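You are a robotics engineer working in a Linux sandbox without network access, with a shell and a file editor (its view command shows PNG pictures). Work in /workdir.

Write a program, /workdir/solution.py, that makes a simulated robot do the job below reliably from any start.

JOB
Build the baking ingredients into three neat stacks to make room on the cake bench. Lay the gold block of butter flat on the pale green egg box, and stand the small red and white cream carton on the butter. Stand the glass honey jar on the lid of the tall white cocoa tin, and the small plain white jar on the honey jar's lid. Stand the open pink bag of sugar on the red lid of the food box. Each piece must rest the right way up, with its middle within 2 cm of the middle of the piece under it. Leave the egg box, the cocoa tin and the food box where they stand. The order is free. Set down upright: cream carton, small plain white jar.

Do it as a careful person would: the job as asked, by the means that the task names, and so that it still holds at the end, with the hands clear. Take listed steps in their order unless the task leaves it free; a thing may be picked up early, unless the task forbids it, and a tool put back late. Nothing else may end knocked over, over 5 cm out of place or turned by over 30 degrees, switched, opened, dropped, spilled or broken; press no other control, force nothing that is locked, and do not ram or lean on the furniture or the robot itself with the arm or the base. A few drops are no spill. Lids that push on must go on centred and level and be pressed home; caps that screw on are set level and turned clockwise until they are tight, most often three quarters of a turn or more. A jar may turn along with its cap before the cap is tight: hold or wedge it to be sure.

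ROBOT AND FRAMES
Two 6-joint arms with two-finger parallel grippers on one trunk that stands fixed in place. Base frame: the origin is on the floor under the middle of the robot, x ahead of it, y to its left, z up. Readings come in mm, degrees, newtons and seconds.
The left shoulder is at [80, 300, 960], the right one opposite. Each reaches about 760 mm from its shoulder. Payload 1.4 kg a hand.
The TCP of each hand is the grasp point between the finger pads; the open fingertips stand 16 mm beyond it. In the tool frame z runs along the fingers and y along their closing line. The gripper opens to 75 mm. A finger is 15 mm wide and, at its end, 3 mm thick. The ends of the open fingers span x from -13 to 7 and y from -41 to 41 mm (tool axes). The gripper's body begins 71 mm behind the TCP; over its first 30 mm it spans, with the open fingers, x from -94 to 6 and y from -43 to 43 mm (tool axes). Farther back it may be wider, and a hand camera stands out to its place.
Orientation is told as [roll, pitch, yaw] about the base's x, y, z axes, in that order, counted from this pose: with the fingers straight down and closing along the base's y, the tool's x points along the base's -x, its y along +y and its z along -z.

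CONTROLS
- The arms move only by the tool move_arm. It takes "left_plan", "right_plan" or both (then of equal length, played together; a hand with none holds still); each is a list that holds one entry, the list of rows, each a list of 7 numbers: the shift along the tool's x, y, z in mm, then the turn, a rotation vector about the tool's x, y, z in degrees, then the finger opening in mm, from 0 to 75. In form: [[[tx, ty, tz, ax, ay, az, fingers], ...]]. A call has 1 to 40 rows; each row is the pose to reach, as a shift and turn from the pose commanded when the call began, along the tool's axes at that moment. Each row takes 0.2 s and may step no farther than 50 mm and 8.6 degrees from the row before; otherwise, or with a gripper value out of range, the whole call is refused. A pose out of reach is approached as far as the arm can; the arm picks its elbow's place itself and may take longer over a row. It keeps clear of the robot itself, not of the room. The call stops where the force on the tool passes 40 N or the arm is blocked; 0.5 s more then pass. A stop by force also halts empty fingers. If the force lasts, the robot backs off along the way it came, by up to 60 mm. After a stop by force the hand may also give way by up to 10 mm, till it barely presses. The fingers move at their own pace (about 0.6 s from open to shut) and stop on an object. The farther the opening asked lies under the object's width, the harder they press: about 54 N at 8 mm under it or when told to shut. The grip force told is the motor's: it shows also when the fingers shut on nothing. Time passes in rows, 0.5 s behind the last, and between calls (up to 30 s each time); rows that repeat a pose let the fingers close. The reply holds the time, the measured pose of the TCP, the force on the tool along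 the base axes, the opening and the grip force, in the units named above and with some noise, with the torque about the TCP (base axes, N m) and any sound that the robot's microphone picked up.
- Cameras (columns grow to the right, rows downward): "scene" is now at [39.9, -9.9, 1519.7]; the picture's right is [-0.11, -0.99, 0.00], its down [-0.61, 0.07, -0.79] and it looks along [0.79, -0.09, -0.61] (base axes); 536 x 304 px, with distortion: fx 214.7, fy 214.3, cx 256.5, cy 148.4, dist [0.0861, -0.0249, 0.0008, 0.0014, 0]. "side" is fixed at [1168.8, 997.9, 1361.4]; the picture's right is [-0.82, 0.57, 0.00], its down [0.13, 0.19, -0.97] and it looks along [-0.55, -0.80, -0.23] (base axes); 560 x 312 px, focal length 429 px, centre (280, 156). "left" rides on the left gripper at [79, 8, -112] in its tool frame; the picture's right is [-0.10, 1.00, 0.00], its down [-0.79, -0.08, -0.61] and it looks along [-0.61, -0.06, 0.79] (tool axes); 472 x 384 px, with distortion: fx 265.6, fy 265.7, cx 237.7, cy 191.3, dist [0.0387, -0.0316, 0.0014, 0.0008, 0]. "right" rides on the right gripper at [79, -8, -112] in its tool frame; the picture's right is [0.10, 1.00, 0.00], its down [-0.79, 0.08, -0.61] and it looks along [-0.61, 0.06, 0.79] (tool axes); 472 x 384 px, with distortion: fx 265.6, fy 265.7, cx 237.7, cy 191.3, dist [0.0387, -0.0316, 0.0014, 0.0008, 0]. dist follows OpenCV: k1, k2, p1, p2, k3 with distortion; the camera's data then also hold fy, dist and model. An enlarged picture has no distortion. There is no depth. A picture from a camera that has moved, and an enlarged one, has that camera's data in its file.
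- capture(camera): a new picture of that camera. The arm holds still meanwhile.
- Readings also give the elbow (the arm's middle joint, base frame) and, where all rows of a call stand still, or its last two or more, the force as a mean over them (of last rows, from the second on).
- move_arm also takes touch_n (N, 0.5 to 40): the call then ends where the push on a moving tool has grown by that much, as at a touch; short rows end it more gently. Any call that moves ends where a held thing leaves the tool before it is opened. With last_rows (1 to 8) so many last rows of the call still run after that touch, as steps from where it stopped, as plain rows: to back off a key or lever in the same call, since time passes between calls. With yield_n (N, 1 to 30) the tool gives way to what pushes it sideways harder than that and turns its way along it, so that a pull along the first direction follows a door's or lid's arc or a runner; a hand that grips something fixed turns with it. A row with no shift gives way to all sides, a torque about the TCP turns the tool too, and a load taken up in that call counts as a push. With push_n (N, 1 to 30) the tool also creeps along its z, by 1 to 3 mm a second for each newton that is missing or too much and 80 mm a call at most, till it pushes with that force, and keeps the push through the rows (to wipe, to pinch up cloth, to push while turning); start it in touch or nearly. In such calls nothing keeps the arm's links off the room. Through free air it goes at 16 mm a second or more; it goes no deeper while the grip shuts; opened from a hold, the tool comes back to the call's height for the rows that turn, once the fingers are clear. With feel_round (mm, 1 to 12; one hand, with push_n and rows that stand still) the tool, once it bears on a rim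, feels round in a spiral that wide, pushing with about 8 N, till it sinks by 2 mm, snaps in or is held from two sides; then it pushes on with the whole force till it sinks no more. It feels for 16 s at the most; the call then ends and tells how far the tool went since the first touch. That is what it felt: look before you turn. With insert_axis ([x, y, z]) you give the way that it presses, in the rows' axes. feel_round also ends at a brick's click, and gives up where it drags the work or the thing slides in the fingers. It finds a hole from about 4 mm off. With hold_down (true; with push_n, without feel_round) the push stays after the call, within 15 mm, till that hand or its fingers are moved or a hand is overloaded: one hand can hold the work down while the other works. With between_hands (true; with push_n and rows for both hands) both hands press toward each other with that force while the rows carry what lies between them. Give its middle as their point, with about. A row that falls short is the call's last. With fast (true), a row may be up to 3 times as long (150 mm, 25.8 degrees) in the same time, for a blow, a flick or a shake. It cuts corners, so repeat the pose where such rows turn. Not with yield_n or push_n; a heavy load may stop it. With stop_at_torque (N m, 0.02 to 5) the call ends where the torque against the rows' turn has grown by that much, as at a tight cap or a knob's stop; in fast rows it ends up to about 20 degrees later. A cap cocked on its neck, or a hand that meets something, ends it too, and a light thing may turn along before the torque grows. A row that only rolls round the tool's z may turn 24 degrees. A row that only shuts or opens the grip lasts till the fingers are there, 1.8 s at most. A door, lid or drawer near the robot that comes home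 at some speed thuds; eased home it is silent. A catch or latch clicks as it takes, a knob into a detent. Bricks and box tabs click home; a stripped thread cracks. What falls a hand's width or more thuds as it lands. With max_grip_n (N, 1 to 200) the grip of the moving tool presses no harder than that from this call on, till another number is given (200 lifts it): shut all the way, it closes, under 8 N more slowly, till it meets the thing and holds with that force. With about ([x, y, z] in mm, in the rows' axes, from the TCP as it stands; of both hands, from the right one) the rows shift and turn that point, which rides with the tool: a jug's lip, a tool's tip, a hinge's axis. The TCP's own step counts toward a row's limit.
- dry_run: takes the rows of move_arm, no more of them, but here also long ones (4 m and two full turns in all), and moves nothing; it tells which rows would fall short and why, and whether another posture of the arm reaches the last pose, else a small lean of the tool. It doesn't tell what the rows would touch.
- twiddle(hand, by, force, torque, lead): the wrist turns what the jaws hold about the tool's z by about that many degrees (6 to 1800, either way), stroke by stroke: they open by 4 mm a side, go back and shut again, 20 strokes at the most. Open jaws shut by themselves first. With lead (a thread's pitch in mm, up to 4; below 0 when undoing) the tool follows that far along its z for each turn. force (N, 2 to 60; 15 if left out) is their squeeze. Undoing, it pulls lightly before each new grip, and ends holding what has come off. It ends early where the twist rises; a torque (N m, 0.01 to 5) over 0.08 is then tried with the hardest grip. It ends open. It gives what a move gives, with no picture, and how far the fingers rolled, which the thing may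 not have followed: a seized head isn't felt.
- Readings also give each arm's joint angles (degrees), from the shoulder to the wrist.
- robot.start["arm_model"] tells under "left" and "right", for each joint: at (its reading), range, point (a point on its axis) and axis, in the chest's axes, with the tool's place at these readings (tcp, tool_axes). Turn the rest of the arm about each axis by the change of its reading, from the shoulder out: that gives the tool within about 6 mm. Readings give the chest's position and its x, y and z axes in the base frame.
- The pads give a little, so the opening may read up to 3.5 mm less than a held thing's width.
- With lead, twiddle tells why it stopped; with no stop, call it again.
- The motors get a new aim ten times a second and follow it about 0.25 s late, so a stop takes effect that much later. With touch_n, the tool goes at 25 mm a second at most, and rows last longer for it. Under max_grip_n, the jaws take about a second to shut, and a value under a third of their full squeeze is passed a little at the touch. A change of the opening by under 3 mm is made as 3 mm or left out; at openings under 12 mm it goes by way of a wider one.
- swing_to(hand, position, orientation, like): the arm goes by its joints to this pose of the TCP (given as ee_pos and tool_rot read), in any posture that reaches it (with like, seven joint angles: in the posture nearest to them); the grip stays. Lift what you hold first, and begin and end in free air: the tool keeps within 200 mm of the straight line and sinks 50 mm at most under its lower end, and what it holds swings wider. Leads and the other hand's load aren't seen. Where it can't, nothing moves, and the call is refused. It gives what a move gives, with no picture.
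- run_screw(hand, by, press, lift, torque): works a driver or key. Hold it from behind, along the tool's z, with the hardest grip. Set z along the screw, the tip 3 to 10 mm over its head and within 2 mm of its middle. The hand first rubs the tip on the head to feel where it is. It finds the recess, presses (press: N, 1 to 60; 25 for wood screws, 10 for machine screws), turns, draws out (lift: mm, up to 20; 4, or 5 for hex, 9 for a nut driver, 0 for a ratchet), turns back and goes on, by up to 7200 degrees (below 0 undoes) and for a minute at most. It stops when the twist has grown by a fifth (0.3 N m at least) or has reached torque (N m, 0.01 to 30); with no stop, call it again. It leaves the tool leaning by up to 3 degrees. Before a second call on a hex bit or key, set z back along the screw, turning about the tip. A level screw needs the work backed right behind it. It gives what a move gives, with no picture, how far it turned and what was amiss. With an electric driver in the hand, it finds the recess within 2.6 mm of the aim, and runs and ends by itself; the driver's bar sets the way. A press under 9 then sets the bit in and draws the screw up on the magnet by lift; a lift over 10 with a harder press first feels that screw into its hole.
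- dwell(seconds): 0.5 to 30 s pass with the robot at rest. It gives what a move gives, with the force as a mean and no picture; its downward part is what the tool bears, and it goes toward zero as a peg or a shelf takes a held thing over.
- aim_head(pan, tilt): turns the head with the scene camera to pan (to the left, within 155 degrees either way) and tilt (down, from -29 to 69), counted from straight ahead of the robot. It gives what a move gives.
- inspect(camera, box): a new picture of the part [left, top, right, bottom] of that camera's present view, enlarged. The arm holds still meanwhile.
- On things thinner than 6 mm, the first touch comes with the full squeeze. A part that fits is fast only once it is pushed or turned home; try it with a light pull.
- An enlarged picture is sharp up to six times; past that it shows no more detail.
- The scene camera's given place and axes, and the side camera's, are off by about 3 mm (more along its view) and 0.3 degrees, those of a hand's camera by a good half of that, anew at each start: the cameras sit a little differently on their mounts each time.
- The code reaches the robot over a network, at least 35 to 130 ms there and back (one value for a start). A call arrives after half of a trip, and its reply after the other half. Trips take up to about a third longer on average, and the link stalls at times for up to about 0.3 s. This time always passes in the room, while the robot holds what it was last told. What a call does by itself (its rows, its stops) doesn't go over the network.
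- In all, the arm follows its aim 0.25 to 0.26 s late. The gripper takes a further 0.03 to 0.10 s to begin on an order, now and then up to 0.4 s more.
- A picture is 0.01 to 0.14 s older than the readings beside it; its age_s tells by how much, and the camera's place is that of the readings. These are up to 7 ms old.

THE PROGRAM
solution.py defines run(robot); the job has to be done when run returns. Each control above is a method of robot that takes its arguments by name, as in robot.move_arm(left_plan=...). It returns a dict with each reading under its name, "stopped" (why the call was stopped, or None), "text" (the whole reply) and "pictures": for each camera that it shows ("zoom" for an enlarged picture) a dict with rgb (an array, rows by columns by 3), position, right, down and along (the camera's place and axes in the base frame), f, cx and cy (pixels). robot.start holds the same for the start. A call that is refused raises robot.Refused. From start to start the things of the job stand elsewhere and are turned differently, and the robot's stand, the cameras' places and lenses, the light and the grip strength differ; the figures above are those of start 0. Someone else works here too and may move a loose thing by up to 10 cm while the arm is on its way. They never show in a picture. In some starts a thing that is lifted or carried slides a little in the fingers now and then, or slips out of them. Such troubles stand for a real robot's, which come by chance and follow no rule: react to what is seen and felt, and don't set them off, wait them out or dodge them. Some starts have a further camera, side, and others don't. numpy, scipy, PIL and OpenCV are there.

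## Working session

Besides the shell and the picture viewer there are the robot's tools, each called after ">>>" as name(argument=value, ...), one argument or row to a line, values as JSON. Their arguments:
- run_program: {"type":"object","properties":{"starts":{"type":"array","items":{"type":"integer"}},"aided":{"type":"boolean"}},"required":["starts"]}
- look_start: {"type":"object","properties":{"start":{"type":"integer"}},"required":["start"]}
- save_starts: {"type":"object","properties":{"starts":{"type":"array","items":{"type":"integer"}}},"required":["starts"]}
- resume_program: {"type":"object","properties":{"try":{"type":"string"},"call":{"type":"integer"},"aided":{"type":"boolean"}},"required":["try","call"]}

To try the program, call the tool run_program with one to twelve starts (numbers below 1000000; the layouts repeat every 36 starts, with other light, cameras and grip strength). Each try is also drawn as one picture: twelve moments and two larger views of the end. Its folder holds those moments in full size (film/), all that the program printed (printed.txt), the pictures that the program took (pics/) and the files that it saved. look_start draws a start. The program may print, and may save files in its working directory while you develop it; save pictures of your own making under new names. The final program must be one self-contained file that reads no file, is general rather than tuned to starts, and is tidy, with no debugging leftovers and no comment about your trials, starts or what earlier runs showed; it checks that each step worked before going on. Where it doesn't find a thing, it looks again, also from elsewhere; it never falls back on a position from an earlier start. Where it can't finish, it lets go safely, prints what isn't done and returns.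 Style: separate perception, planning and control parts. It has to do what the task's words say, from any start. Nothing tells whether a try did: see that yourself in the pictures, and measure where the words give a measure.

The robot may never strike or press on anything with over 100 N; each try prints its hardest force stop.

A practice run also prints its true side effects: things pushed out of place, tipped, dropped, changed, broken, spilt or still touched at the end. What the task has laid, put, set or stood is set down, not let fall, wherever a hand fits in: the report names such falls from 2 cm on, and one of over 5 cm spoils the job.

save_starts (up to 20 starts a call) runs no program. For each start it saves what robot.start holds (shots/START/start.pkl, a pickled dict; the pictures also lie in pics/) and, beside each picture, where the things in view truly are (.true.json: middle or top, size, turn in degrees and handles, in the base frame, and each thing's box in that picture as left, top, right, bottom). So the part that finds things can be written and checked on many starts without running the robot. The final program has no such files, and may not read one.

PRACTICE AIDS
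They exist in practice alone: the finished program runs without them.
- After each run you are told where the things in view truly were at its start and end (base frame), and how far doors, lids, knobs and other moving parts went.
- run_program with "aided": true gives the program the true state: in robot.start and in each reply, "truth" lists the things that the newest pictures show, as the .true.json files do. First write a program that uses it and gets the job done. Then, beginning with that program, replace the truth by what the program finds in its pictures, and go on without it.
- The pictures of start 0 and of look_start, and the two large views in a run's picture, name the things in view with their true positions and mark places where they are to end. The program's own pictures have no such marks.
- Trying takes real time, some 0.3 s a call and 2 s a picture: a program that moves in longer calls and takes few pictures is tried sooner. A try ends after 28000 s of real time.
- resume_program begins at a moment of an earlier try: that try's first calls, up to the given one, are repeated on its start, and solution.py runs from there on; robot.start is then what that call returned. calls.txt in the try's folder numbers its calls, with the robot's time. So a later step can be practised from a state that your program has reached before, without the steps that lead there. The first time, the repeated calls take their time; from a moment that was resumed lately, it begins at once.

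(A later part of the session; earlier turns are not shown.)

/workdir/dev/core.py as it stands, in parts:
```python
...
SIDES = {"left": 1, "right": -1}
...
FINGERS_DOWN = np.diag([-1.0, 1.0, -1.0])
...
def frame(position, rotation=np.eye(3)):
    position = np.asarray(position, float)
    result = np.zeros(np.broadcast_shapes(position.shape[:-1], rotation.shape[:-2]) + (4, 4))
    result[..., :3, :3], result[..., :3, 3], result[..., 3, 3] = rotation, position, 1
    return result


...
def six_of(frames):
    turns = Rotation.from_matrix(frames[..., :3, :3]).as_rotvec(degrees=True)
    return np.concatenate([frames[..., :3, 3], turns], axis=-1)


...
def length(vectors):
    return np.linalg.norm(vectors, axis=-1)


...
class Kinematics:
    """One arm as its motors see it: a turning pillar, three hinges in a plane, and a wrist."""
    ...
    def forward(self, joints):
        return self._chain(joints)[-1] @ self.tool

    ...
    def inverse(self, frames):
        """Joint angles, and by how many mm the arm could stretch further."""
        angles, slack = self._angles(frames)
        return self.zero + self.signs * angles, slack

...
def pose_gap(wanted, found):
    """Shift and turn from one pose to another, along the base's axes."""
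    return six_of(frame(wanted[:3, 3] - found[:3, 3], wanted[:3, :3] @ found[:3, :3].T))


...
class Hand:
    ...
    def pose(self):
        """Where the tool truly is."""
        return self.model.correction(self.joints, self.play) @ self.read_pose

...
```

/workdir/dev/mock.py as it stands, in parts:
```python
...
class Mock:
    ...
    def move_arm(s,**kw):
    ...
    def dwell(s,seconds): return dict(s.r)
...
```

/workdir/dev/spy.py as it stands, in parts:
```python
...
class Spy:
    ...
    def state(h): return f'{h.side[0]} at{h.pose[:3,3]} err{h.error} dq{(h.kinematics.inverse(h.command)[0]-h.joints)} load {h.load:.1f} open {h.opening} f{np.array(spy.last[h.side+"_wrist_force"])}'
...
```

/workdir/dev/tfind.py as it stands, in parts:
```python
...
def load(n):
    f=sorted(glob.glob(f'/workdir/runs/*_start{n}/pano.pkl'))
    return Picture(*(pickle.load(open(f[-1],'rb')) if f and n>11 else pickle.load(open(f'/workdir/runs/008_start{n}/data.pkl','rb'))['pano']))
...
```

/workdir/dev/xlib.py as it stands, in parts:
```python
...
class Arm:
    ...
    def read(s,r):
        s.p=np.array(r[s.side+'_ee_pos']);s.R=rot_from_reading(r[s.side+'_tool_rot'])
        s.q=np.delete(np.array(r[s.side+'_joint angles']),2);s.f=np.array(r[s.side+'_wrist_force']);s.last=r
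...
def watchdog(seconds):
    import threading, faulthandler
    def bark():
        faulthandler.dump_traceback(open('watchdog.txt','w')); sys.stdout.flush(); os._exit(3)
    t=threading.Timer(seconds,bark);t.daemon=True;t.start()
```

```bash
cd /workdir; ls dev shots | head -80; cat dev/xlib.py | head -40; cat > tmp/a.py <<'E'
import sys,pickle; sys.path.insert(0,'/workdir/dev')
from core import *
np.set_printoptions(linewidth=220,suppress=True,precision=1)
for s in (1,2,5,7):
    st=pickle.load(open(f'shots/{s}/start.pkl','rb'));M=pickle.load(open(f'runs/011_start{s}/moves.pkl','rb'))
    chest=frame(st["chest position"], np.array(st["chest axes"]).T);K={d:Kinematics(st['arm_model'][d],chest) for d in SIDES}
    log=open(f'runs/011_start{s}/log.txt').read()
    last=None;print('start',s);cnt=0
    for m in M:
        k=K[m['side']];c=k.forward(m['cmds']);p0=k.forward(m['q0']);p=k.forward(m['q'])
        g=pose_gap(c[-1],p)
        if m['load']>5 and cnt<16 and m['opening']<62:
            cnt+=1
            print(m['n'],len(c),'cmd move',c[-1,:3,3]-last[:3,3],'moved',p[:3,3]-p0[:3,3],'gap0',f'{length(pose_gap(last,p0)[:3]):.0f}','gap',g[:3],f'{length(g[:3]):.0f} {length(g[3:]):.1f}', 'STOP' if f'#{m["n"]}]' not in log else '')
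        last=c[-1]
E
python3 tmp/a.py
```

```text
dev:
__pycache__
build.py
calib1.py
calib2.py
calib3.py
core.py
design.py
fast.py
kin.py
mkmodels.py
mkviews.py
mock.py
mont.py
spy.py
tarm.py
tarm2.py
tarm3.py
tbag.py
tbias.py
tcal.py
tcol.py
tcol2.py
tcrop.py
tdbg.py
tedge.py
tfind.py
tplan.py
tplan2.py
tplay.py
tplay2.py
tplay3.py
tpnp.py
tre.py
tscene.py
tshape.py
tshape2.py
tsm.py
util.py
xlib.py

shots:
0
1
10
11
12
13
14
15
16
17
18
19
2
20
21
22
23
3
4
5
6
7
8
9
import sys, os, time, pickle
import numpy as np
from kin import *
LOG=[]
def strip(r):
    return {k:v for k,v in r.items() if k not in('text',)}
class Arm:
    def __init__(s,robot,side):
        s.robot=robot;s.side=side
        s.kin=Kin(robot.start['arm_model'][side],np.array(robot.start['chest position']))
        s.read(robot.start); s.cp,s.cR=s.p.copy(),s.R.copy(); s.open=75
    def read(s,r):
        s.p=np.array(r[s.side+'_ee_pos']);s.R=rot_from_reading(r[s.side+'_tool_rot'])
        s.q=np.delete(np.array(r[s.side+'_joint angles']),2);s.f=np.array(r[s.side+'_wrist_force']);s.last=r
    def rows(s,way,step=40,ang=7,hold=2):
        rows=[];p0,R0_=s.cp,s.cR
        for p,R in way:
            p=np.array(p,float);rv=Rot.from_matrix(R0_.T@R).as_rotvec()
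            n=int(max(1,np.ceil(np.linalg.norm(p-p0)/step),np.ceil(np.degrees(np.linalg.norm(rv))/ang)))
            for i in range(1,n+1):
                pi=p0+(p-p0)*i/n;Ri=R0_@Rot.from_rotvec(rv*i/n).as_matrix()
                rows.append([float(x) for x in np.r_[s.cR.T@(pi-s.cp),np.degrees(Rot.from_matrix(s.cR.T@Ri).as_rotvec()),s.open]])
            p0,R0_=p,R
        return rows+[rows[-1]]*hold,p0,R0_
    def go(s,*way,step=40,ang=7,hold=2,**kw):
        rows,p,R=s.rows(way,step,ang,hold)
        r=s.robot.move_arm(**{s.side+'_plan':[rows]},**kw);s.cp,s.cR=p,R;s.read(r)
        for k in r:
            if 'reach' in k or 'short' in k: print('   ',k,r[k])
        if r['stopped']: print('   stopped',r['stopped'])
        return r
    def show(s,tag=''):
        print(tag,s.side,'cmd',np.round(s.cp,1),'err',np.round(s.p-s.cp,1),'rot',np.round(np.degrees(Rot.from_matrix(s.R@s.cR.T).as_rotvec()),1),'q',s.q,'f',s.f,'open',s.last[s.side+'_opening'],s.last[s.side+'_grasp_force'])
def go2(a,wa,b,wb,**kw):
    ra,pa,Ra=a.rows(wa);rb,pb,Rb=b.rows(wb);n=max(len(ra),len(rb))
    ra+= [ra[-1]]*(n-len(ra));rb+=[rb[-1]]*(n-len(rb))
    r=a.robot.move_arm(**{a.side+'_plan':[ra],b.side+'_plan':[rb]},**kw)
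    a.cp,a.cR,b.cp,b.cR=pa,Ra,pb,Rb;a.read(r);b.read(r)
    for k in r:
        if 'reach' in k or 'short' in k: print('   ',k,r[k])
start 1
54 6 cmd move [-1.1 -1.3 31. ] moved [-3.9 -3.   4.7] gap0 45 gap [ 8.5  8.2 70.7] 72 13.6 
55 2 cmd move [-0.3  0.1 25.6] moved [ 0.1  1.3 14. ] gap0 72 gap [ 8.2  6.9 82.3] 83 16.2 
56 2 cmd move [ 0.1  0.5 10.7] moved [0.8 0.7 4.9] gap0 83 gap [ 7.5  6.8 88.1] 89 17.8 
57 2 cmd move [-0.   0.3  5.7] moved [1.3 1.2 5.2] gap0 89 gap [ 6.1  5.9 88.6] 89 18.2 
58 17 cmd move [151.8   9.2 131.6] moved [152.8  14.5  40. ] gap0 89 gap [  5.1   0.6 180.2] 180 31.3 STOP
88 6 cmd move [-1.6 -0.8 30.1] moved [-4.3 -1.4 -2.1] gap0 28 gap [-9.1 -4.4 56.8] 58 6.3 STOP
109 6 cmd move [-1.9 -0.9 30.5] moved [0.2 0.2 1.9] gap0 64 gap [ 3.3  3.6 92.4] 93 14.3 
110 2 cmd move [-4.8 -2.9 25.2] moved [-3.1 -1.4 -3.2] gap0 93 gap [  1.6   2.  120.8] 121 18.6 STOP
128 6 cmd move [-1.8 -0.8 30.5] moved [0.7 0.7 2.2] gap0 63 gap [ 3.1  2.9 90.7] 91 13.8 
129 2 cmd move [-4.7 -3.1 25.6] moved [-2.9 -2.3 -3.2] gap0 91 gap [  1.3   2.1 119.5] 120 18.2 STOP
149 6 cmd move [-1.9 -0.8 30.5] moved [ 0.3 -0.1 -1.7] gap0 64 gap [ 3.3  3.1 95.5] 96 14.6 STOP
start 2
45 6 cmd move [-1.6 -1.1 30.4] moved [-3.8 -0.5  4.9] gap0 60 gap [14.1  6.4 83.5] 85 14.1 
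46 2 cmd move [ 0.3 -1.5 27.5] moved [-4.1 -1.7 -2.8] gap0 85 gap [ 18.5   6.6 113.8] 115 19.3 STOP
69 6 cmd move [-1.7 -0.7 30.7] moved [-2.9 -1.4  4.4] gap0 60 gap [15.8  7.1 84.4] 86 14.3 
70 2 cmd move [-1.6 -1.8 24.3] moved [-5.5 -2.8 -2.9] gap0 86 gap [ 19.7   8.1 111.6] 114 19.2 STOP
95 6 cmd move [-1.6 -0.5 30.6] moved [-4.6 -2.   4.5] gap0 51 gap [16.1  3.9 75.6] 77 12.5 
96 2 cmd move [ 1.5 -0.1 30.1] moved [-4.4 -2.9 -2.3] gap0 77 gap [ 22.    6.7 108. ] 110 18.6 STOP
116 6 cmd move [-1.7 -0.5 30.7] moved [-2.6 -2.2  5.1] gap0 55 gap [15.9  6.8 78.4] 80 13.9 
117 2 cmd move [-2. -0. 25.] moved [-4.1 -1.9  9.9] gap0 80 gap [18.   8.6 93.5] 96 17.0 
118 2 cmd move [ 2.6  1.9 14.9] moved [ -6.3  -3.7 -15.2] gap0 96 gap [ 26.9  14.2 123.7] 127 23.6 STOP
148 6 cmd move [-1.6 -0.4 30.4] moved [-7.  -2.7  4.3] gap0 38 gap [ 8.5  0.7 64.3] 65 10.7 
149 2 cmd move [ 4.9  2.3 33.7] moved [ 4.   0.8 10.8] gap0 65 gap [ 9.4  2.1 87.1] 88 15.3 
150 2 cmd move [ 1.   1.7 15. ] moved [ -3.9  -0.4 -14.3] gap0 88 gap [ 14.3   4.3 116.4] 117 21.3 STOP
start 5
15 6 cmd move [-1.2 -0.8 30.6] moved [-1.1 -1.8  4.9] gap0 57 gap [16.6  5.9 79.5] 81 13.8 
16 2 cmd move [-2.5 -1.6 24.6] moved [-4.8 -2.5  6. ] gap0 81 gap [18.9  6.8 98.1] 100 17.6 
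17 2 cmd move [ 1.7  0.1 19. ] moved [0.5 0.8 8.1] gap0 100 gap [ 20.1   6.  109. ] 111 20.0 
18 2 cmd move [ 2.2  0.6 10.3] moved [4.5 0.5 8.5] gap0 111 gap [ 17.8   6.1 110.8] 112 20.3 
19 16 cmd move [117.6   1.1 105.4] moved [116.    1.9  47.8] gap0 112 gap [ 19.4   5.4 168.4] 170 29.5 STOP
49 6 cmd move [-1.8 -0.6 29.9] moved [-3.3 -0.9  1.5] gap0 36 gap [-13.   -4.9  60.9] 62 6.0 
50 2 cmd move [-0.5  0.4  6.3] moved [-1.  -0.   0.9] gap0 62 gap [-12.5  -4.5  66.4] 68 7.3 
51 2 cmd move [ 0.4  0.9 -1.2] moved [ 0.4 -0.4 -0.4] gap0 68 gap [-12.5  -3.2  65.6] 67 7.1 
52 2 cmd move [ 0.3  0.8 -2.2] moved [-0.   0.7  0. ] gap0 67 gap [-12.2  -3.1  63.4] 65 6.8 
95 6 cmd move [-1.9 -0.6 29.9] moved [-3.7 -1.8 -2.3] gap0 37 gap [-13.1  -5.2  65.2] 67 7.2 STOP
115 6 cmd move [-1.6 -0.8 30.1] moved [-0.4 -0.8  3.8] gap0 62 gap [ 5.2  0.7 87.9] 88 13.5 
116 2 cmd move [-2.9 -1.2 24.9] moved [-1.6  0.6 -2.5] gap0 88 gap [  3.9  -1.1 115.3] 115 17.5 STOP
start 7
52 6 cmd move [-1.  -0.9 31.3] moved [-3.4 -3.   4.5] gap0 46 gap [12.4  8.3 71.2] 73 13.6 
53 2 cmd move [-0.4 -0.6 25.9] moved [-0.1 -0.8 12.6] gap0 73 gap [12.1  8.5 84.5] 86 16.3 
54 2 cmd move [ 0.9  0.5 12.5] moved [2.2 2.4 7.8] gap0 86 gap [10.8  6.7 89.2] 90 17.8 
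55 2 cmd move [-0.6 -0.6  4.1] moved [1.4 0.3 6.9] gap0 90 gap [ 8.7  5.7 86.4] 87 17.7 
56 2 cmd move [-0.5  0.2 -3.1] moved [0.4 0.7 1.8] gap0 87 gap [ 7.8  5.2 81.5] 82 17.1 
57 2 cmd move [-0.7  0.6 -5.2] moved [-0.3  0.3 -0.3] gap0 82 gap [ 7.4  5.5 76.6] 77 16.4 
58 2 cmd move [-0.6  0.7 -4.9] moved [-1.4 -0.6 -2.9] gap0 77 gap [ 8.3  6.8 74.6] 75 15.9 
59 17 cmd move [155.   26.3 116.6] moved [150.9  27.7  35.9] gap0 75 gap [ 12.4   5.3 155.2] 156 27.0 STOP
89 6 cmd move [-1.4 -0.4 30.3] moved [-3.5 -2.5  1.5] gap0 40 gap [ 0.4  1.3 68.4] 68 9.0 
90 2 cmd move [ 1.9  0.8 41. ] moved [-0.6 -0.3 -2.3] gap0 68 gap [  2.9   2.3 111.8] 112 17.0 STOP
141 6 cmd move [-1.6 -0.5 30.5] moved [-2.6 -1.9  2.2] gap0 58 gap [ 5.4  3.7 86.5] 87 13.2 
142 2 cmd move [-1.  -1.4 31.5] moved [-1.2 -0.7  2.5] gap0 87 gap [  5.6   3.  115.5] 116 17.9 
143 2 cmd move [-1.6 -1.3 31.4] moved [-7.1 -3.1 -3.8] gap0 116 gap [ 11.1   4.8 150.7] 151 26.4 STOP
173 6 cmd move [-1.  -0.3 30.3] moved [-5.8 -1.4  1.9] gap0 34 gap [ 2.5  1.3 62.8] 63 8.4 
174 2 cmd move [ 4.7  1.3 42.1] moved [ 0.1 -1.3 -2.2] gap0 63 gap [  7.1   3.9 107.1] 107 16.9 STOP
```

```bash
cd /workdir; cat > dev/exp.py <<'E'
"""Dev-only: experiments from a resumed state."""
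import sys,pickle; sys.path.insert(0,'/workdir/dev')
from core import *
from xlib import watchdog
np.set_printoptions(linewidth=220,suppress=True,precision=1)
class X_:
    def __init__(s,robot,start,tryname,n,side='right'):
        watchdog(900)
        st=pickle.load(open(f'/workdir/shots/{start}/start.pkl','rb'));s.side=side;s.r=robot
        s.k=Kinematics(st['arm_model'][side],frame(st["chest position"], np.array(st["chest axes"]).T))
        m=[m for m in pickle.load(open(f'/workdir/runs/{tryname}/moves.pkl','rb')) if m['n']<=n and m['side']==side][-1]
        s.c=s.k.forward(m['cmds'][-1]);s.read(robot.start);s.fingers=0.0
    def read(s,r):
        s.last=r;s.p=frame(r[f'{s.side}_ee_pos'],Rotation.from_euler('xyz',r[f'{s.side}_tool_rot'],degrees=True).as_matrix()@FINGERS_DOWN)
    def show(s,tag):
        r=s.last;g=pose_gap(s.c,s.p)
        print(f'{r["time_s"]:6.1f}',tag,'at',s.p[:3,3],'gap',g[:3],f'{length(g[3:]):.1f}','dq',s.k.inverse(s.c)[0]-s.k.inverse(s.p)[0],'f',r[s.side+'_wrist_force'],(r.get('stopped') or '')[:60],[k for k in r if 'reach' in k] or '')
    def rows(s,shifts,tag,**kw):
        poses=np.array([frame(d)@s.c for d in np.array(shifts,float)])
        return s.poses(poses,tag,**kw)
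    def poses(s,poses,tag,**kw):
        rows=[[*row,s.fingers] for row in six_of(np.linalg.inv(s.c)@poses).round(3).tolist()]
        r=s.r.move_arm(**{s.side+'_plan':[rows]},**kw);s.read(r);s.c=poses[-1];s.show(tag);return r['stopped']
    def swing(s,pose,tag='swing'):
        o=Rotation.from_matrix(pose[:3,:3]@FINGERS_DOWN).as_euler('xyz',degrees=True)
        try: r=s.r.swing_to(hand=s.side,position=pose[:3,3].round(2).tolist(),orientation=o.round(2).tolist())
        except s.r.Refused as e: print('refused',e);return
        s.read(r);s.c=pose;s.show(tag);print('    ',r['text'][:200].replace('\n',' / '))
E
cat > solution.py <<'E'
import sys; sys.path.insert(0,'/workdir/dev')
from exp import *
def run(robot):
    x=X_(robot,1,'011_start1',57);x.show('begin');c0=x.c
    x.read(robot.dwell(seconds=3));x.show('dwell')
    for n in (1,2,3,4,6,10,20):
        if x.rows([[0,0,0]]*n,f'still {n}'):
            print(x.last['text'][:900]);x.swing(c0);x.swing(c0)
    for v in (5,2,1):
      for d in ([0,0,1],[0,0,-1]):
        if x.rows(np.arange(1,7)[:,None]*np.array(d)*v,f'lin {v} {d}'): x.swing(c0)
E
```

```text
(no output)
```

>>> resume_program(
  try="011_start1",
  call=57,
  aided=true,
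)

```text
start 1: the program ran to its end; ended at 131 s after 14 calls; force stops 0; side effects: sugar bag is still touched; picture: runs/012_start1/film.png
truly, at the start (base frame, mm): butter pack middle [494.0, 47.0, 930.0], turned 0.0 degrees; egg box middle [538.0, 161.0, 945.0], turned -176.0 degrees; light cream carton middle [452.0, 273.0, 976.0], turned -109.0 degrees; honey jar middle [424.0, -159.0, 958.0], turned -133.0 degrees; lid middle [573.0, -355.0, 1030.0], turned 156.0 degrees; small jar middle [480.0, -280.0, 943.0], turned -90.0 degrees; lid middle [424.0, -159.0, 1002.0], turned -133.0 degrees; bag of sugar middle [442.0, -57.0, 979.0], turned 0.0 degrees; lid middle [610.0, -40.0, 969.0], turned -90.0 degrees; jar lid middle [480.0, -280.0, 973.0], turned -90.0 degrees; lid middle [452.0, 273.0, 1041.0], turned -109.0 degrees; cocoa tin middle [573.0, -355.0, 973.0], turned 156.0 degrees; top tool unit drawer middle [612.0, -285.0, 780.0], slid to 0.0 (shut 0.0, open 475.0); second tool unit drawer middle [612.0, -285.0, 636.0], slid to 0.0 (shut 0.0, open 475.0); left tin cupboard door middle [414.0, 464.0, 511.0], turned to 0.0 degrees (shut 0.0, open 108.0); food box middle [610.0, -40.0, 940.0], turned -90.0 degrees
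truly, at the end (base frame, mm): butter pack middle [494.0, 47.0, 930.0], turned 0.0 degrees; egg box middle [538.0, 161.0, 945.0], turned -176.0 degrees; light cream carton middle [452.0, 273.0, 976.0], turned -109.0 degrees; honey jar middle [574.0, -354.0, 1087.0], turned -165.0 degrees; lid middle [573.0, -355.0, 1030.0], turned 155.0 degrees; small jar middle [480.0, -280.0, 943.0], turned -90.0 degrees; lid middle [574.0, -354.0, 1132.0], turned -165.0 degrees; bag of sugar middle [442.0, -55.0, 1025.0], turned 0.0 degrees; lid middle [610.0, -40.0, 969.0], turned -90.0 degrees; food box middle [610.0, -40.0, 940.0], turned -90.0 degrees; jar lid middle [480.0, -280.0, 973.0], turned -90.0 degrees; lid middle [452.0, 273.0, 1041.0], turned -109.0 degrees; cocoa tin middle [573.0, -355.0, 973.0], turned 155.0 degrees; top tool unit drawer middle [612.0, -285.0, 780.0], slid to 0.0 (shut 0.0, open 475.0); baseball cake middle [785.0, 215.0, 1028.0], turned -65.0 degrees; turntable plate middle [785.0, 215.0, 977.0], turned to 0.0 degrees (shut 0.0, open 360.0)
truly, parts that move: top tool unit drawer slides from 0 (shut) to 475 (open) mm: 0 at the start, 0 to 0 on the way, 0 at the end; second tool unit drawer slides from 0 (shut) to 475 (open) mm: 0 at the start, 0 to 0 on the way, 0 at the end; left tin cupboard door turns from 0 (shut) to 108 (open) degrees: 0 at the start, 0 to 0 on the way, 0 at the end; turntable plate turns from 0 (shut) to 360 (open) degrees: 0 at the start, 0 to 0 on the way, 0 at the end
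 103.0 begin at [ 445.1  -56.5 1015. ] gap [ 6.4  5.9 88.8] 18.2 dq [  0.3  -3.7  -3.5 -11.4   1.5  -0.6] f [0.4, 0.2, -12.6]  
 106.6 dwell at [ 445.2  -56.1 1015.8] gap [ 6.3  5.5 88. ] 18.1 dq [  0.3  -3.6  -3.3 -11.6   1.5  -0.6] f [-0.3, -0.2, -12.9]  
 107.4 still 1 at [ 445.2  -56.  1015.9] gap [ 6.3  5.4 87.9] 18.1 dq [  0.3  -3.6  -3.3 -11.6   1.4  -0.6] f [0.0, -0.2, -12.7]  
 108.4 still 2 at [ 445.2  -56.  1016.1] gap [ 6.3  5.4 87.7] 18.1 dq [  0.3  -3.6  -3.3 -11.6   1.4  -0.6] f [0.2, -0.1, -11.9]  
 109.6 still 3 at [ 445.2  -55.9 1016.2] gap [ 6.3  5.3 87.6] 18.1 dq [  0.3  -3.6  -3.3 -11.6   1.6  -0.6] f [0.5, 0.0, -11.4]  
 111.0 still 4 at [ 445.2  -56.1 1016.3] gap [ 6.3  5.5 87.5] 18.0 dq [  0.3  -3.5  -3.4 -11.6   1.6  -0.7] f [0.9, -0.7, -11.0]  
 112.8 still 6 at [ 445.3  -56.  1016.5] gap [ 6.2  5.4 87.3] 18.0 dq [  0.3  -3.6  -3.3 -11.4   1.4  -0.6] f [0.3, -0.3, -11.8]  
 115.3 still 10 at [ 445.2  -55.9 1016.7] gap [ 6.3  5.3 87.1] 17.9 dq [  0.3  -3.6  -3.4 -11.4   1.5  -0.6] f [0.5, 0.5, -12.1]  
 119.9 still 20 at [ 445.4  -55.6 1017.5] gap [ 6.1  5.  86.3] 17.8 dq [  0.2  -3.6  -3.2 -11.6   1.4  -0.6] f [1.5, 0.2, -11.5]  
 121.7 lin 5 [0, 0, 1] at [ 448.1  -53.5 1046.8] gap [ 3.4  2.9 87. ] 17.0 dq [  0.3  -3.6  -3.8 -10.    1.5  -0.6] f [-0.4, -0.5, -15.7]  
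 123.5 lin 5 [0, 0, -1] at [ 446.7  -55.2 1033.3] gap [ 4.8  4.6 70.5] 15.9 dq [  0.3  -2.2  -2.2 -11.8   1.4  -0.5] f [0.3, -0.5, -6.0]  
 125.3 lin 2 [0, 0, 1] at [ 446.   -55.7 1032. ] gap [ 5.5  5.1 83.8] 16.7 dq [  0.3  -3.2  -3.8 -10.    1.4  -0.5] f [-1.1, -2.4, -12.7]  
 127.1 lin 2 [0, 0, -1] at [ 446.6  -55.  1034.4] gap [ 4.9  4.4 69.4] 15.7 dq [  0.3  -2.1  -2.2 -11.8   1.3  -0.5] f [0.3, 0.5, -7.0]  
 128.9 lin 1 [0, 0, 1] at [ 446.6  -55.  1034.6] gap [ 4.9  4.4 75.2] 15.7 dq [  0.3  -2.7  -3.  -10.3   1.3  -0.5] f [-0.8, -0.8, -9.9]  
 130.7 lin 1 [0, 0, -1] at [ 446.4  -54.8 1033.7] gap [ 5.1  4.2 70.1] 15.7 dq [  0.2  -2.2  -2.2 -11.7   1.2  -0.6] f [0.0, 0.0, -7.4]
```

```bash
cd /workdir; cat > solution.py <<'E'
import sys; sys.path.insert(0,'/workdir/dev')
from exp import *
def run(robot):
    x=X_(robot,1,'011_start1',57);x.show('begin');c0=x.c
    def back():
        print(x.last['text'][:300].replace('\n',' / '));x.swing(c0);x.swing(c0)
    for n in (1,2,5):
      for d in (10,15,20,30,45):
        if x.rows([[0,0,d]]*n,f'up {d} x{n}'): back();continue
        if x.rows([[0,0,-d]]*n,f'down {d} x{n}'): back()
    for n in (1,4):
      for d in (20,45):
        if x.rows([[-d,0,0]]*n,f'in {d} x{n}'): back();continue
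        if x.rows([[d,0,0]]*n,f'out {d} x{n}'): back()
E
```

```text
(no output)
```

>>> resume_program(
  try="011_start1",
  call=57,
)

```text
start 1: the program ran to its end; ended at 146 s after 38 calls; force stops 0; side effects: sugar bag is still touched; picture: runs/013_start1/film.png
truly, at the start (base frame, mm): butter pack middle [494.0, 47.0, 930.0], turned 0.0 degrees; egg box middle [538.0, 161.0, 945.0], turned -176.0 degrees; light cream carton middle [452.0, 273.0, 976.0], turned -109.0 degrees; honey jar middle [424.0, -159.0, 958.0], turned -133.0 degrees; lid middle [573.0, -355.0, 1030.0], turned 156.0 degrees; small jar middle [480.0, -280.0, 943.0], turned -90.0 degrees; lid middle [424.0, -159.0, 1002.0], turned -133.0 degrees; bag of sugar middle [442.0, -57.0, 979.0], turned 0.0 degrees; lid middle [610.0, -40.0, 969.0], turned -90.0 degrees; jar lid middle [480.0, -280.0, 973.0], turned -90.0 degrees; lid middle [452.0, 273.0, 1041.0], turned -109.0 degrees; cocoa tin middle [573.0, -355.0, 973.0], turned 156.0 degrees; top tool unit drawer middle [612.0, -285.0, 780.0], slid to 0.0 (shut 0.0, open 475.0); second tool unit drawer middle [612.0, -285.0, 636.0], slid to 0.0 (shut 0.0, open 475.0); left tin cupboard door middle [414.0, 464.0, 511.0], turned to 0.0 degrees (shut 0.0, open 108.0); food box middle [610.0, -40.0, 940.0], turned -90.0 degrees
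truly, at the end (base frame, mm): butter pack middle [494.0, 47.0, 930.0], turned 0.0 degrees; egg box middle [538.0, 161.0, 945.0], turned -176.0 degrees; light cream carton middle [452.0, 273.0, 976.0], turned -109.0 degrees; honey jar middle [574.0, -354.0, 1087.0], turned -165.0 degrees; lid middle [573.0, -355.0, 1030.0], turned 155.0 degrees; small jar middle [480.0, -280.0, 943.0], turned -90.0 degrees; lid middle [574.0, -354.0, 1132.0], turned -165.0 degrees; bag of sugar middle [439.0, -58.0, 1024.0], turned 0.0 degrees; lid middle [610.0, -40.0, 969.0], turned -90.0 degrees; food box middle [610.0, -40.0, 940.0], turned -90.0 degrees; jar lid middle [480.0, -280.0, 973.0], turned -90.0 degrees; cocoa tin middle [573.0, -355.0, 973.0], turned 155.0 degrees; lid middle [452.0, 273.0, 1041.0], turned -109.0 degrees; top tool unit drawer middle [612.0, -285.0, 780.0], slid to 0.0 (shut 0.0, open 475.0); baseball cake middle [785.0, 215.0, 1028.0], turned -65.0 degrees; turntable plate middle [785.0, 215.0, 977.0], turned to 0.0 degrees (shut 0.0, open 360.0)
truly, parts that move: top tool unit drawer slides from 0 (shut) to 475 (open) mm: 0 at the start, 0 to 0 on the way, 0 at the end; second tool unit drawer slides from 0 (shut) to 475 (open) mm: 0 at the start, 0 to 0 on the way, 0 at the end; left tin cupboard door turns from 0 (shut) to 108 (open) degrees: 0 at the start, 0 to 0 on the way, 0 at the end; turntable plate turns from 0 (shut) to 360 (open) degrees: 0 at the start, 0 to 0 on the way, 0 at the end
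, -11.9]  
 120.9 down 45 x2 at [ 446.8  -55.2 1034.4] gap [ 4.7  4.6 69.4] 15.5 dq [  0.2  -2.4  -2.1 -11.3   0.8  -0.4] f [0.8, 0.2, -6.8]  
 122.5 up 10 x5 at [ 445.9  -55.7 1031.5] gap [ 5.6  5.1 82.3] 16.6 dq [  0.2  -3.3  -3.5 -10.2   0.8  -0.5] f [-1.0, -2.4, -12.3]  
 124.1 down 10 x5 at [ 446.9  -55.7 1034.4] gap [ 4.6  5.1 69.4] 15.4 dq [  0.3  -2.3  -2.2 -11.2   0.9  -0.4] f [1.4, -0.4, -7.5]  
 125.7 up 15 x5 at [ 446.5  -55.7 1032. ] gap [ 5.   5.1 86.8] 17.2 dq [  0.2  -3.7  -3.7 -10.1   0.8  -0.5] f [0.5, -0.3, -13.5]  
 127.3 down 15 x5 at [ 447.3  -54.6 1036.3] gap [ 4.2  4.  67.5] 15.1 dq [  0.2  -2.4  -1.9 -11.3   0.7  -0.6] f [0.9, 0.2, -6.6]  
 128.9 up 20 x5 at [ 447.1  -55.1 1036.5] gap [ 4.4  4.5 87.3] 17.2 dq [  0.2  -3.8  -3.6 -10.    0.7  -0.5] f [0.4, -0.8, -13.0]  
 130.5 down 20 x5 at [ 446.7  -55.4 1037.6] gap [ 4.8  4.8 66.2] 14.9 dq [  0.2  -2.   -2.1 -11.2   0.8  -0.5] f [0.8, 0.6, -6.1]  
 132.1 up 30 x5 at [ 447.5  -54.6 1045.1] gap [ 4.   4.  88.7] 17.3 dq [  0.2  -3.7  -3.9 -10.1   0.8  -0.6] f [0.0, -0.2, -13.7]  
 133.7 down 30 x5 at [ 446.3  -55.6 1037. ] gap [ 5.2  5.  66.8] 15.0 dq [  0.2  -2.   -2.2 -11.2   0.8  -0.5] f [-0.5, -1.1, -6.0]  
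 135.2 up 45 x5 at [ 448.7  -53.2 1060.6] gap [ 2.8  2.6 88.2] 17.1 dq [ 0.2 -3.6 -4.  -9.9  0.9 -0.5] f [-0.3, -0.4, -13.6]  
 136.8 down 45 x5 at [ 445.9  -57.  1033.1] gap [ 5.6  6.4 70.7] 15.6 dq [  0.2  -2.1  -2.6 -11.2   0.8  -0.5] f [0.2, -0.2, -7.1]  
 137.6 in 20 x1 at [ 427.9  -54.2 1024.5] gap [ 3.6  3.6 79.3] 17.1 dq [  0.3  -3.6  -2.5 -11.6   1.3  -0.7] f [5.7, 6.6, -10.1]  
 138.4 out 20 x1 at [ 442.8  -58.1 1029.9] gap [ 8.7  7.5 73.9] 16.0 dq [ -0.   -1.9  -3.7 -10.4   0.7   0. ] f [-5.0, -5.2, -9.2]  
 139.2 in 45 x1 at [ 403.3  -54.1 1032.5] gap [ 3.2  3.5 71.3] 16.4 dq [  0.3  -3.   -2.5 -11.5   1.3  -0.8] f [4.4, 4.7, -9.9]  
 140.0 out 45 x1 at [ 443.1  -57.8 1032.8] gap [ 8.4  7.2 71. ] 15.2 dq [-0.1 -2.  -3.6 -9.5  0.3  0.2] f [-3.8, -4.3, -10.3]  
 141.4 in 20 x4 at [ 428.2  -53.9 1030. ] gap [ 3.3  3.3 73.8] 15.9 dq [  0.2  -3.3  -2.5 -10.5   1.1  -0.5] f [2.5, 3.0, -9.8]  
 142.8 out 20 x4 at [ 442.5  -57.8 1031.5] gap [ 9.   7.2 72.3] 15.5 dq [-0.2 -1.9 -3.7 -9.8  0.3  0.1] f [-4.3, -2.7, -10.3]  
 144.2 in 45 x4 at [ 403.1  -52.2 1033.5] gap [ 3.4  1.6 70.3] 15.9 dq [  0.   -3.3  -2.3 -10.7   1.   -0.6] f [3.0, 4.1, -9.3]  
 145.6 out 45 x4 at [ 444.3  -58.7 1031.7] gap [ 7.2  8.1 72.1] 15.5 dq [ 0.1 -2.2 -3.6 -9.5  0.4  0.3] f [-4.6, -4.5, -9.6]
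```

```bash
cd /workdir; cat > solution.py <<'E'
import sys; sys.path.insert(0,'/workdir/dev')
from exp import *
def run(robot):
    x=X_(robot,1,'011_start1',57);c0=x.c
    def back():
        print(x.last['text'][:300].replace('\n',' / '));x.swing(x.c);x.swing(x.c)
    if x.rows([[0,0,25*i] for i in range(1,5)],'up'): back()
    for i in range(9):
        if x.rows([[20,0,8]]*2,f'out {i}'): back()
        if x.rows([[0,0,15]]*2,f'up {i}'): back()
        if x.rows([[0,0,0]]*3,f'still {i}'): back()
        if x.rows([[0,0,-15]]*2,f'down {i}'): back()
E
```

```text
(no output)
```

>>> resume_program(
  try="011_start1",
  call=57,
)

```text
start 1: the program ran to its end; ended at 159 s after 53 calls; force stops 0; side effects: sugar bag is still touched; picture: runs/014_start1/film.png
truly, at the start (base frame, mm): butter pack middle [494.0, 47.0, 930.0], turned 0.0 degrees; egg box middle [538.0, 161.0, 945.0], turned -176.0 degrees; light cream carton middle [452.0, 273.0, 976.0], turned -109.0 degrees; honey jar middle [424.0, -159.0, 958.0], turned -133.0 degrees; lid middle [573.0, -355.0, 1030.0], turned 156.0 degrees; small jar middle [480.0, -280.0, 943.0], turned -90.0 degrees; lid middle [424.0, -159.0, 1002.0], turned -133.0 degrees; bag of sugar middle [442.0, -57.0, 979.0], turned 0.0 degrees; lid middle [610.0, -40.0, 969.0], turned -90.0 degrees; jar lid middle [480.0, -280.0, 973.0], turned -90.0 degrees; lid middle [452.0, 273.0, 1041.0], turned -109.0 degrees; cocoa tin middle [573.0, -355.0, 973.0], turned 156.0 degrees; top tool unit drawer middle [612.0, -285.0, 780.0], slid to 0.0 (shut 0.0, open 475.0); second tool unit drawer middle [612.0, -285.0, 636.0], slid to 0.0 (shut 0.0, open 475.0); left tin cupboard door middle [414.0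, 464.0, 511.0], turned to 0.0 degrees (shut 0.0, open 108.0); food box middle [610.0, -40.0, 940.0], turned -90.0 degrees
truly, at the end (base frame, mm): butter pack middle [494.0, 47.0, 930.0], turned 0.0 degrees; egg box middle [538.0, 161.0, 945.0], turned -176.0 degrees; light cream carton middle [452.0, 273.0, 976.0], turned -109.0 degrees; honey jar middle [574.0, -354.0, 1087.0], turned -165.0 degrees; lid middle [573.0, -355.0, 1030.0], turned 155.0 degrees; small jar middle [480.0, -280.0, 943.0], turned -90.0 degrees; lid middle [574.0, -354.0, 1132.0], turned -165.0 degrees; bag of sugar middle [640.0, -32.0, 1132.0], turned 1.0 degrees; lid middle [618.0, -35.0, 969.0], turned -89.0 degrees; food box middle [618.0, -35.0, 940.0], turned -89.0 degrees; baseball cake middle [785.0, 215.0, 1028.0], turned -65.0 degrees; turntable plate middle [785.0, 215.0, 977.0], turned to 0.0 degrees (shut 0.0, open 360.0); jar lid middle [480.0, -280.0, 973.0], turned -90.0 degrees; cake turntable middle [785.0, 215.0, 939.0], turned -90.0 degrees; lid middle [452.0, 273.0, 1041.0], turned -109.0 degrees; cocoa tin middle [573.0, -355.0, 973.0], turned 155.0 degrees
truly, parts that move: top tool unit drawer slides from 0 (shut) to 475 (open) mm: 0 at the start, 0 to 0 on the way, 0 at the end; second tool unit drawer slides from 0 (shut) to 475 (open) mm: 0 at the start, 0 to 0 on the way, 0 at the end; left tin cupboard door turns from 0 (shut) to 108 (open) degrees: 0 at the start, 0 to 0 on the way, 0 at the end; turntable plate turns from 0 (shut) to 360 (open) degrees: 0 at the start, 0 to 0 on the way, 0 at the end
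t_torque: [0.01, -0.04, 0.02] / left_opening: 75.0 / left_grasp_force: 0.1 / left_joint angles: [-71.5, -7.4, 0.0, 99.1, 78.5, 88.1, -11.7] / left_elbow: [56.0, 287.0, 1222.1] / right_e
 152.1 swing at [ 623.3  -37.1 1135.1] gap [-11.8 -13.5 132.7] 20.9 dq [ -0.   -5.5  -4.4 -11.    1.7  -0.1] f [-2.9, -2.1, -13.8]  
     time_s: 152.1 / left_ee_pos: [130.2, 520.3, 1030.2] / left_tool_rot: [0.2, -10.0, 59.6] / left_wrist_force: [-0.4, 1.0, 0.1] / left_ft_torque: [0.04, -0.03, -0.02] / left_opening: 75.0 / left_grasp_force: 0.0 / lef
 152.9 swing at [ 623.5  -36.3 1138.7] gap [-12.  -14.3 129.1] 20.5 dq [ -0.1  -5.6  -3.9 -11.    1.8  -0.1] f [2.7, 1.6, -11.0]  
     time_s: 152.9 / left_ee_pos: [130.1, 520.3, 1030.2] / left_tool_rot: [0.2, -10.0, 59.6] / left_wrist_force: [-0.2, -0.5, 0.3] / left_ft_torque: [0.0, 0.02, -0.01] / left_opening: 75.0 / left_grasp_force: 0.0 / left
 153.9 out 8 at [ 637.9  -40.9 1177.4] gap [-6.4 -9.7 98.4] 17.0 dq [ -0.3  -2.9  -3.8 -10.2   0.8   0.2] f [-5.6, -3.0, -11.5]  
 154.9 up 8 at [ 640.9  -39.5 1185.2] gap [ -9.4 -11.1 105.6] 18.2 dq [ -0.2  -3.1  -4.3 -10.6   0.9   0.1] f [-14.4, -9.1, -18.9]  
 156.1 still 8 at [ 640.7  -39.8 1186. ] gap [ -9.2 -10.8 104.8] 18.0 dq [ -0.2  -2.9  -4.5 -10.4   0.9   0.2] f [-8.4, -4.0, -13.6]  
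 157.6 down 8 at [ 633.3  -40.6 1066.3] gap [ -1.8 -10.  209.5] 35.4 dq [ -0.3  -8.8  -5.2 -21.2   1.6   0.2] f [-1.5, 0.4, -9.0] stopped in row 2 (right hand): the arm was blocked; the comm 
time_s: 157.6 / left_ee_pos: [130.0, 520.3, 1030.2] / left_tool_rot: [0.2, -10.0, 59.6] / left_wrist_force: [0.1, -0.6, -0.3] / left_ft_torque: [0.0, 0.01, -0.02] / left_opening: 75.0 / left_grasp_force: 0.1 / left_joint angles: [-71.5, -7.4, 0.0, 99.1, 78.5, 88.1, -11.7] / left_elbow: [56.0, 287.0, 1222.1] / right_e
 158.4 swing at [ 647.2  -33.3 1134.7] gap [-15.7 -17.3 141.1] 22.0 dq [ -0.2  -6.9  -2.6 -12.5   1.8  -0.2] f [0.1, 0.6, -11.1]  
     time_s: 158.4 / left_ee_pos: [130.0, 520.4, 1030.2] / left_tool_rot: [0.2, -10.0, 59.6] / left_wrist_force: [0.1, -0.5, 0.0] / left_ft_torque: [-0.03, 0.0, -0.02] / left_opening: 75.0 / left_grasp_force: 0.1 / left
 159.2 swing at [ 645.2  -35.2 1144.6] gap [-13.7 -15.4 131.2] 20.9 dq [ -0.2  -6.   -2.8 -12.1   1.4  -0.1] f [8.9, 3.9, -6.0]  
     time_s: 159.2 / left_ee_pos: [130.0, 520.3, 1030.2] / left_tool_rot: [0.2, -10.0, 59.6] / left_wrist_force: [0.7, -0.4, 0.1] / left_ft_torque: [-0.01, -0.01, 0.01] / left_opening: 75.0 / left_grasp_force: 0.0 / lef
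```

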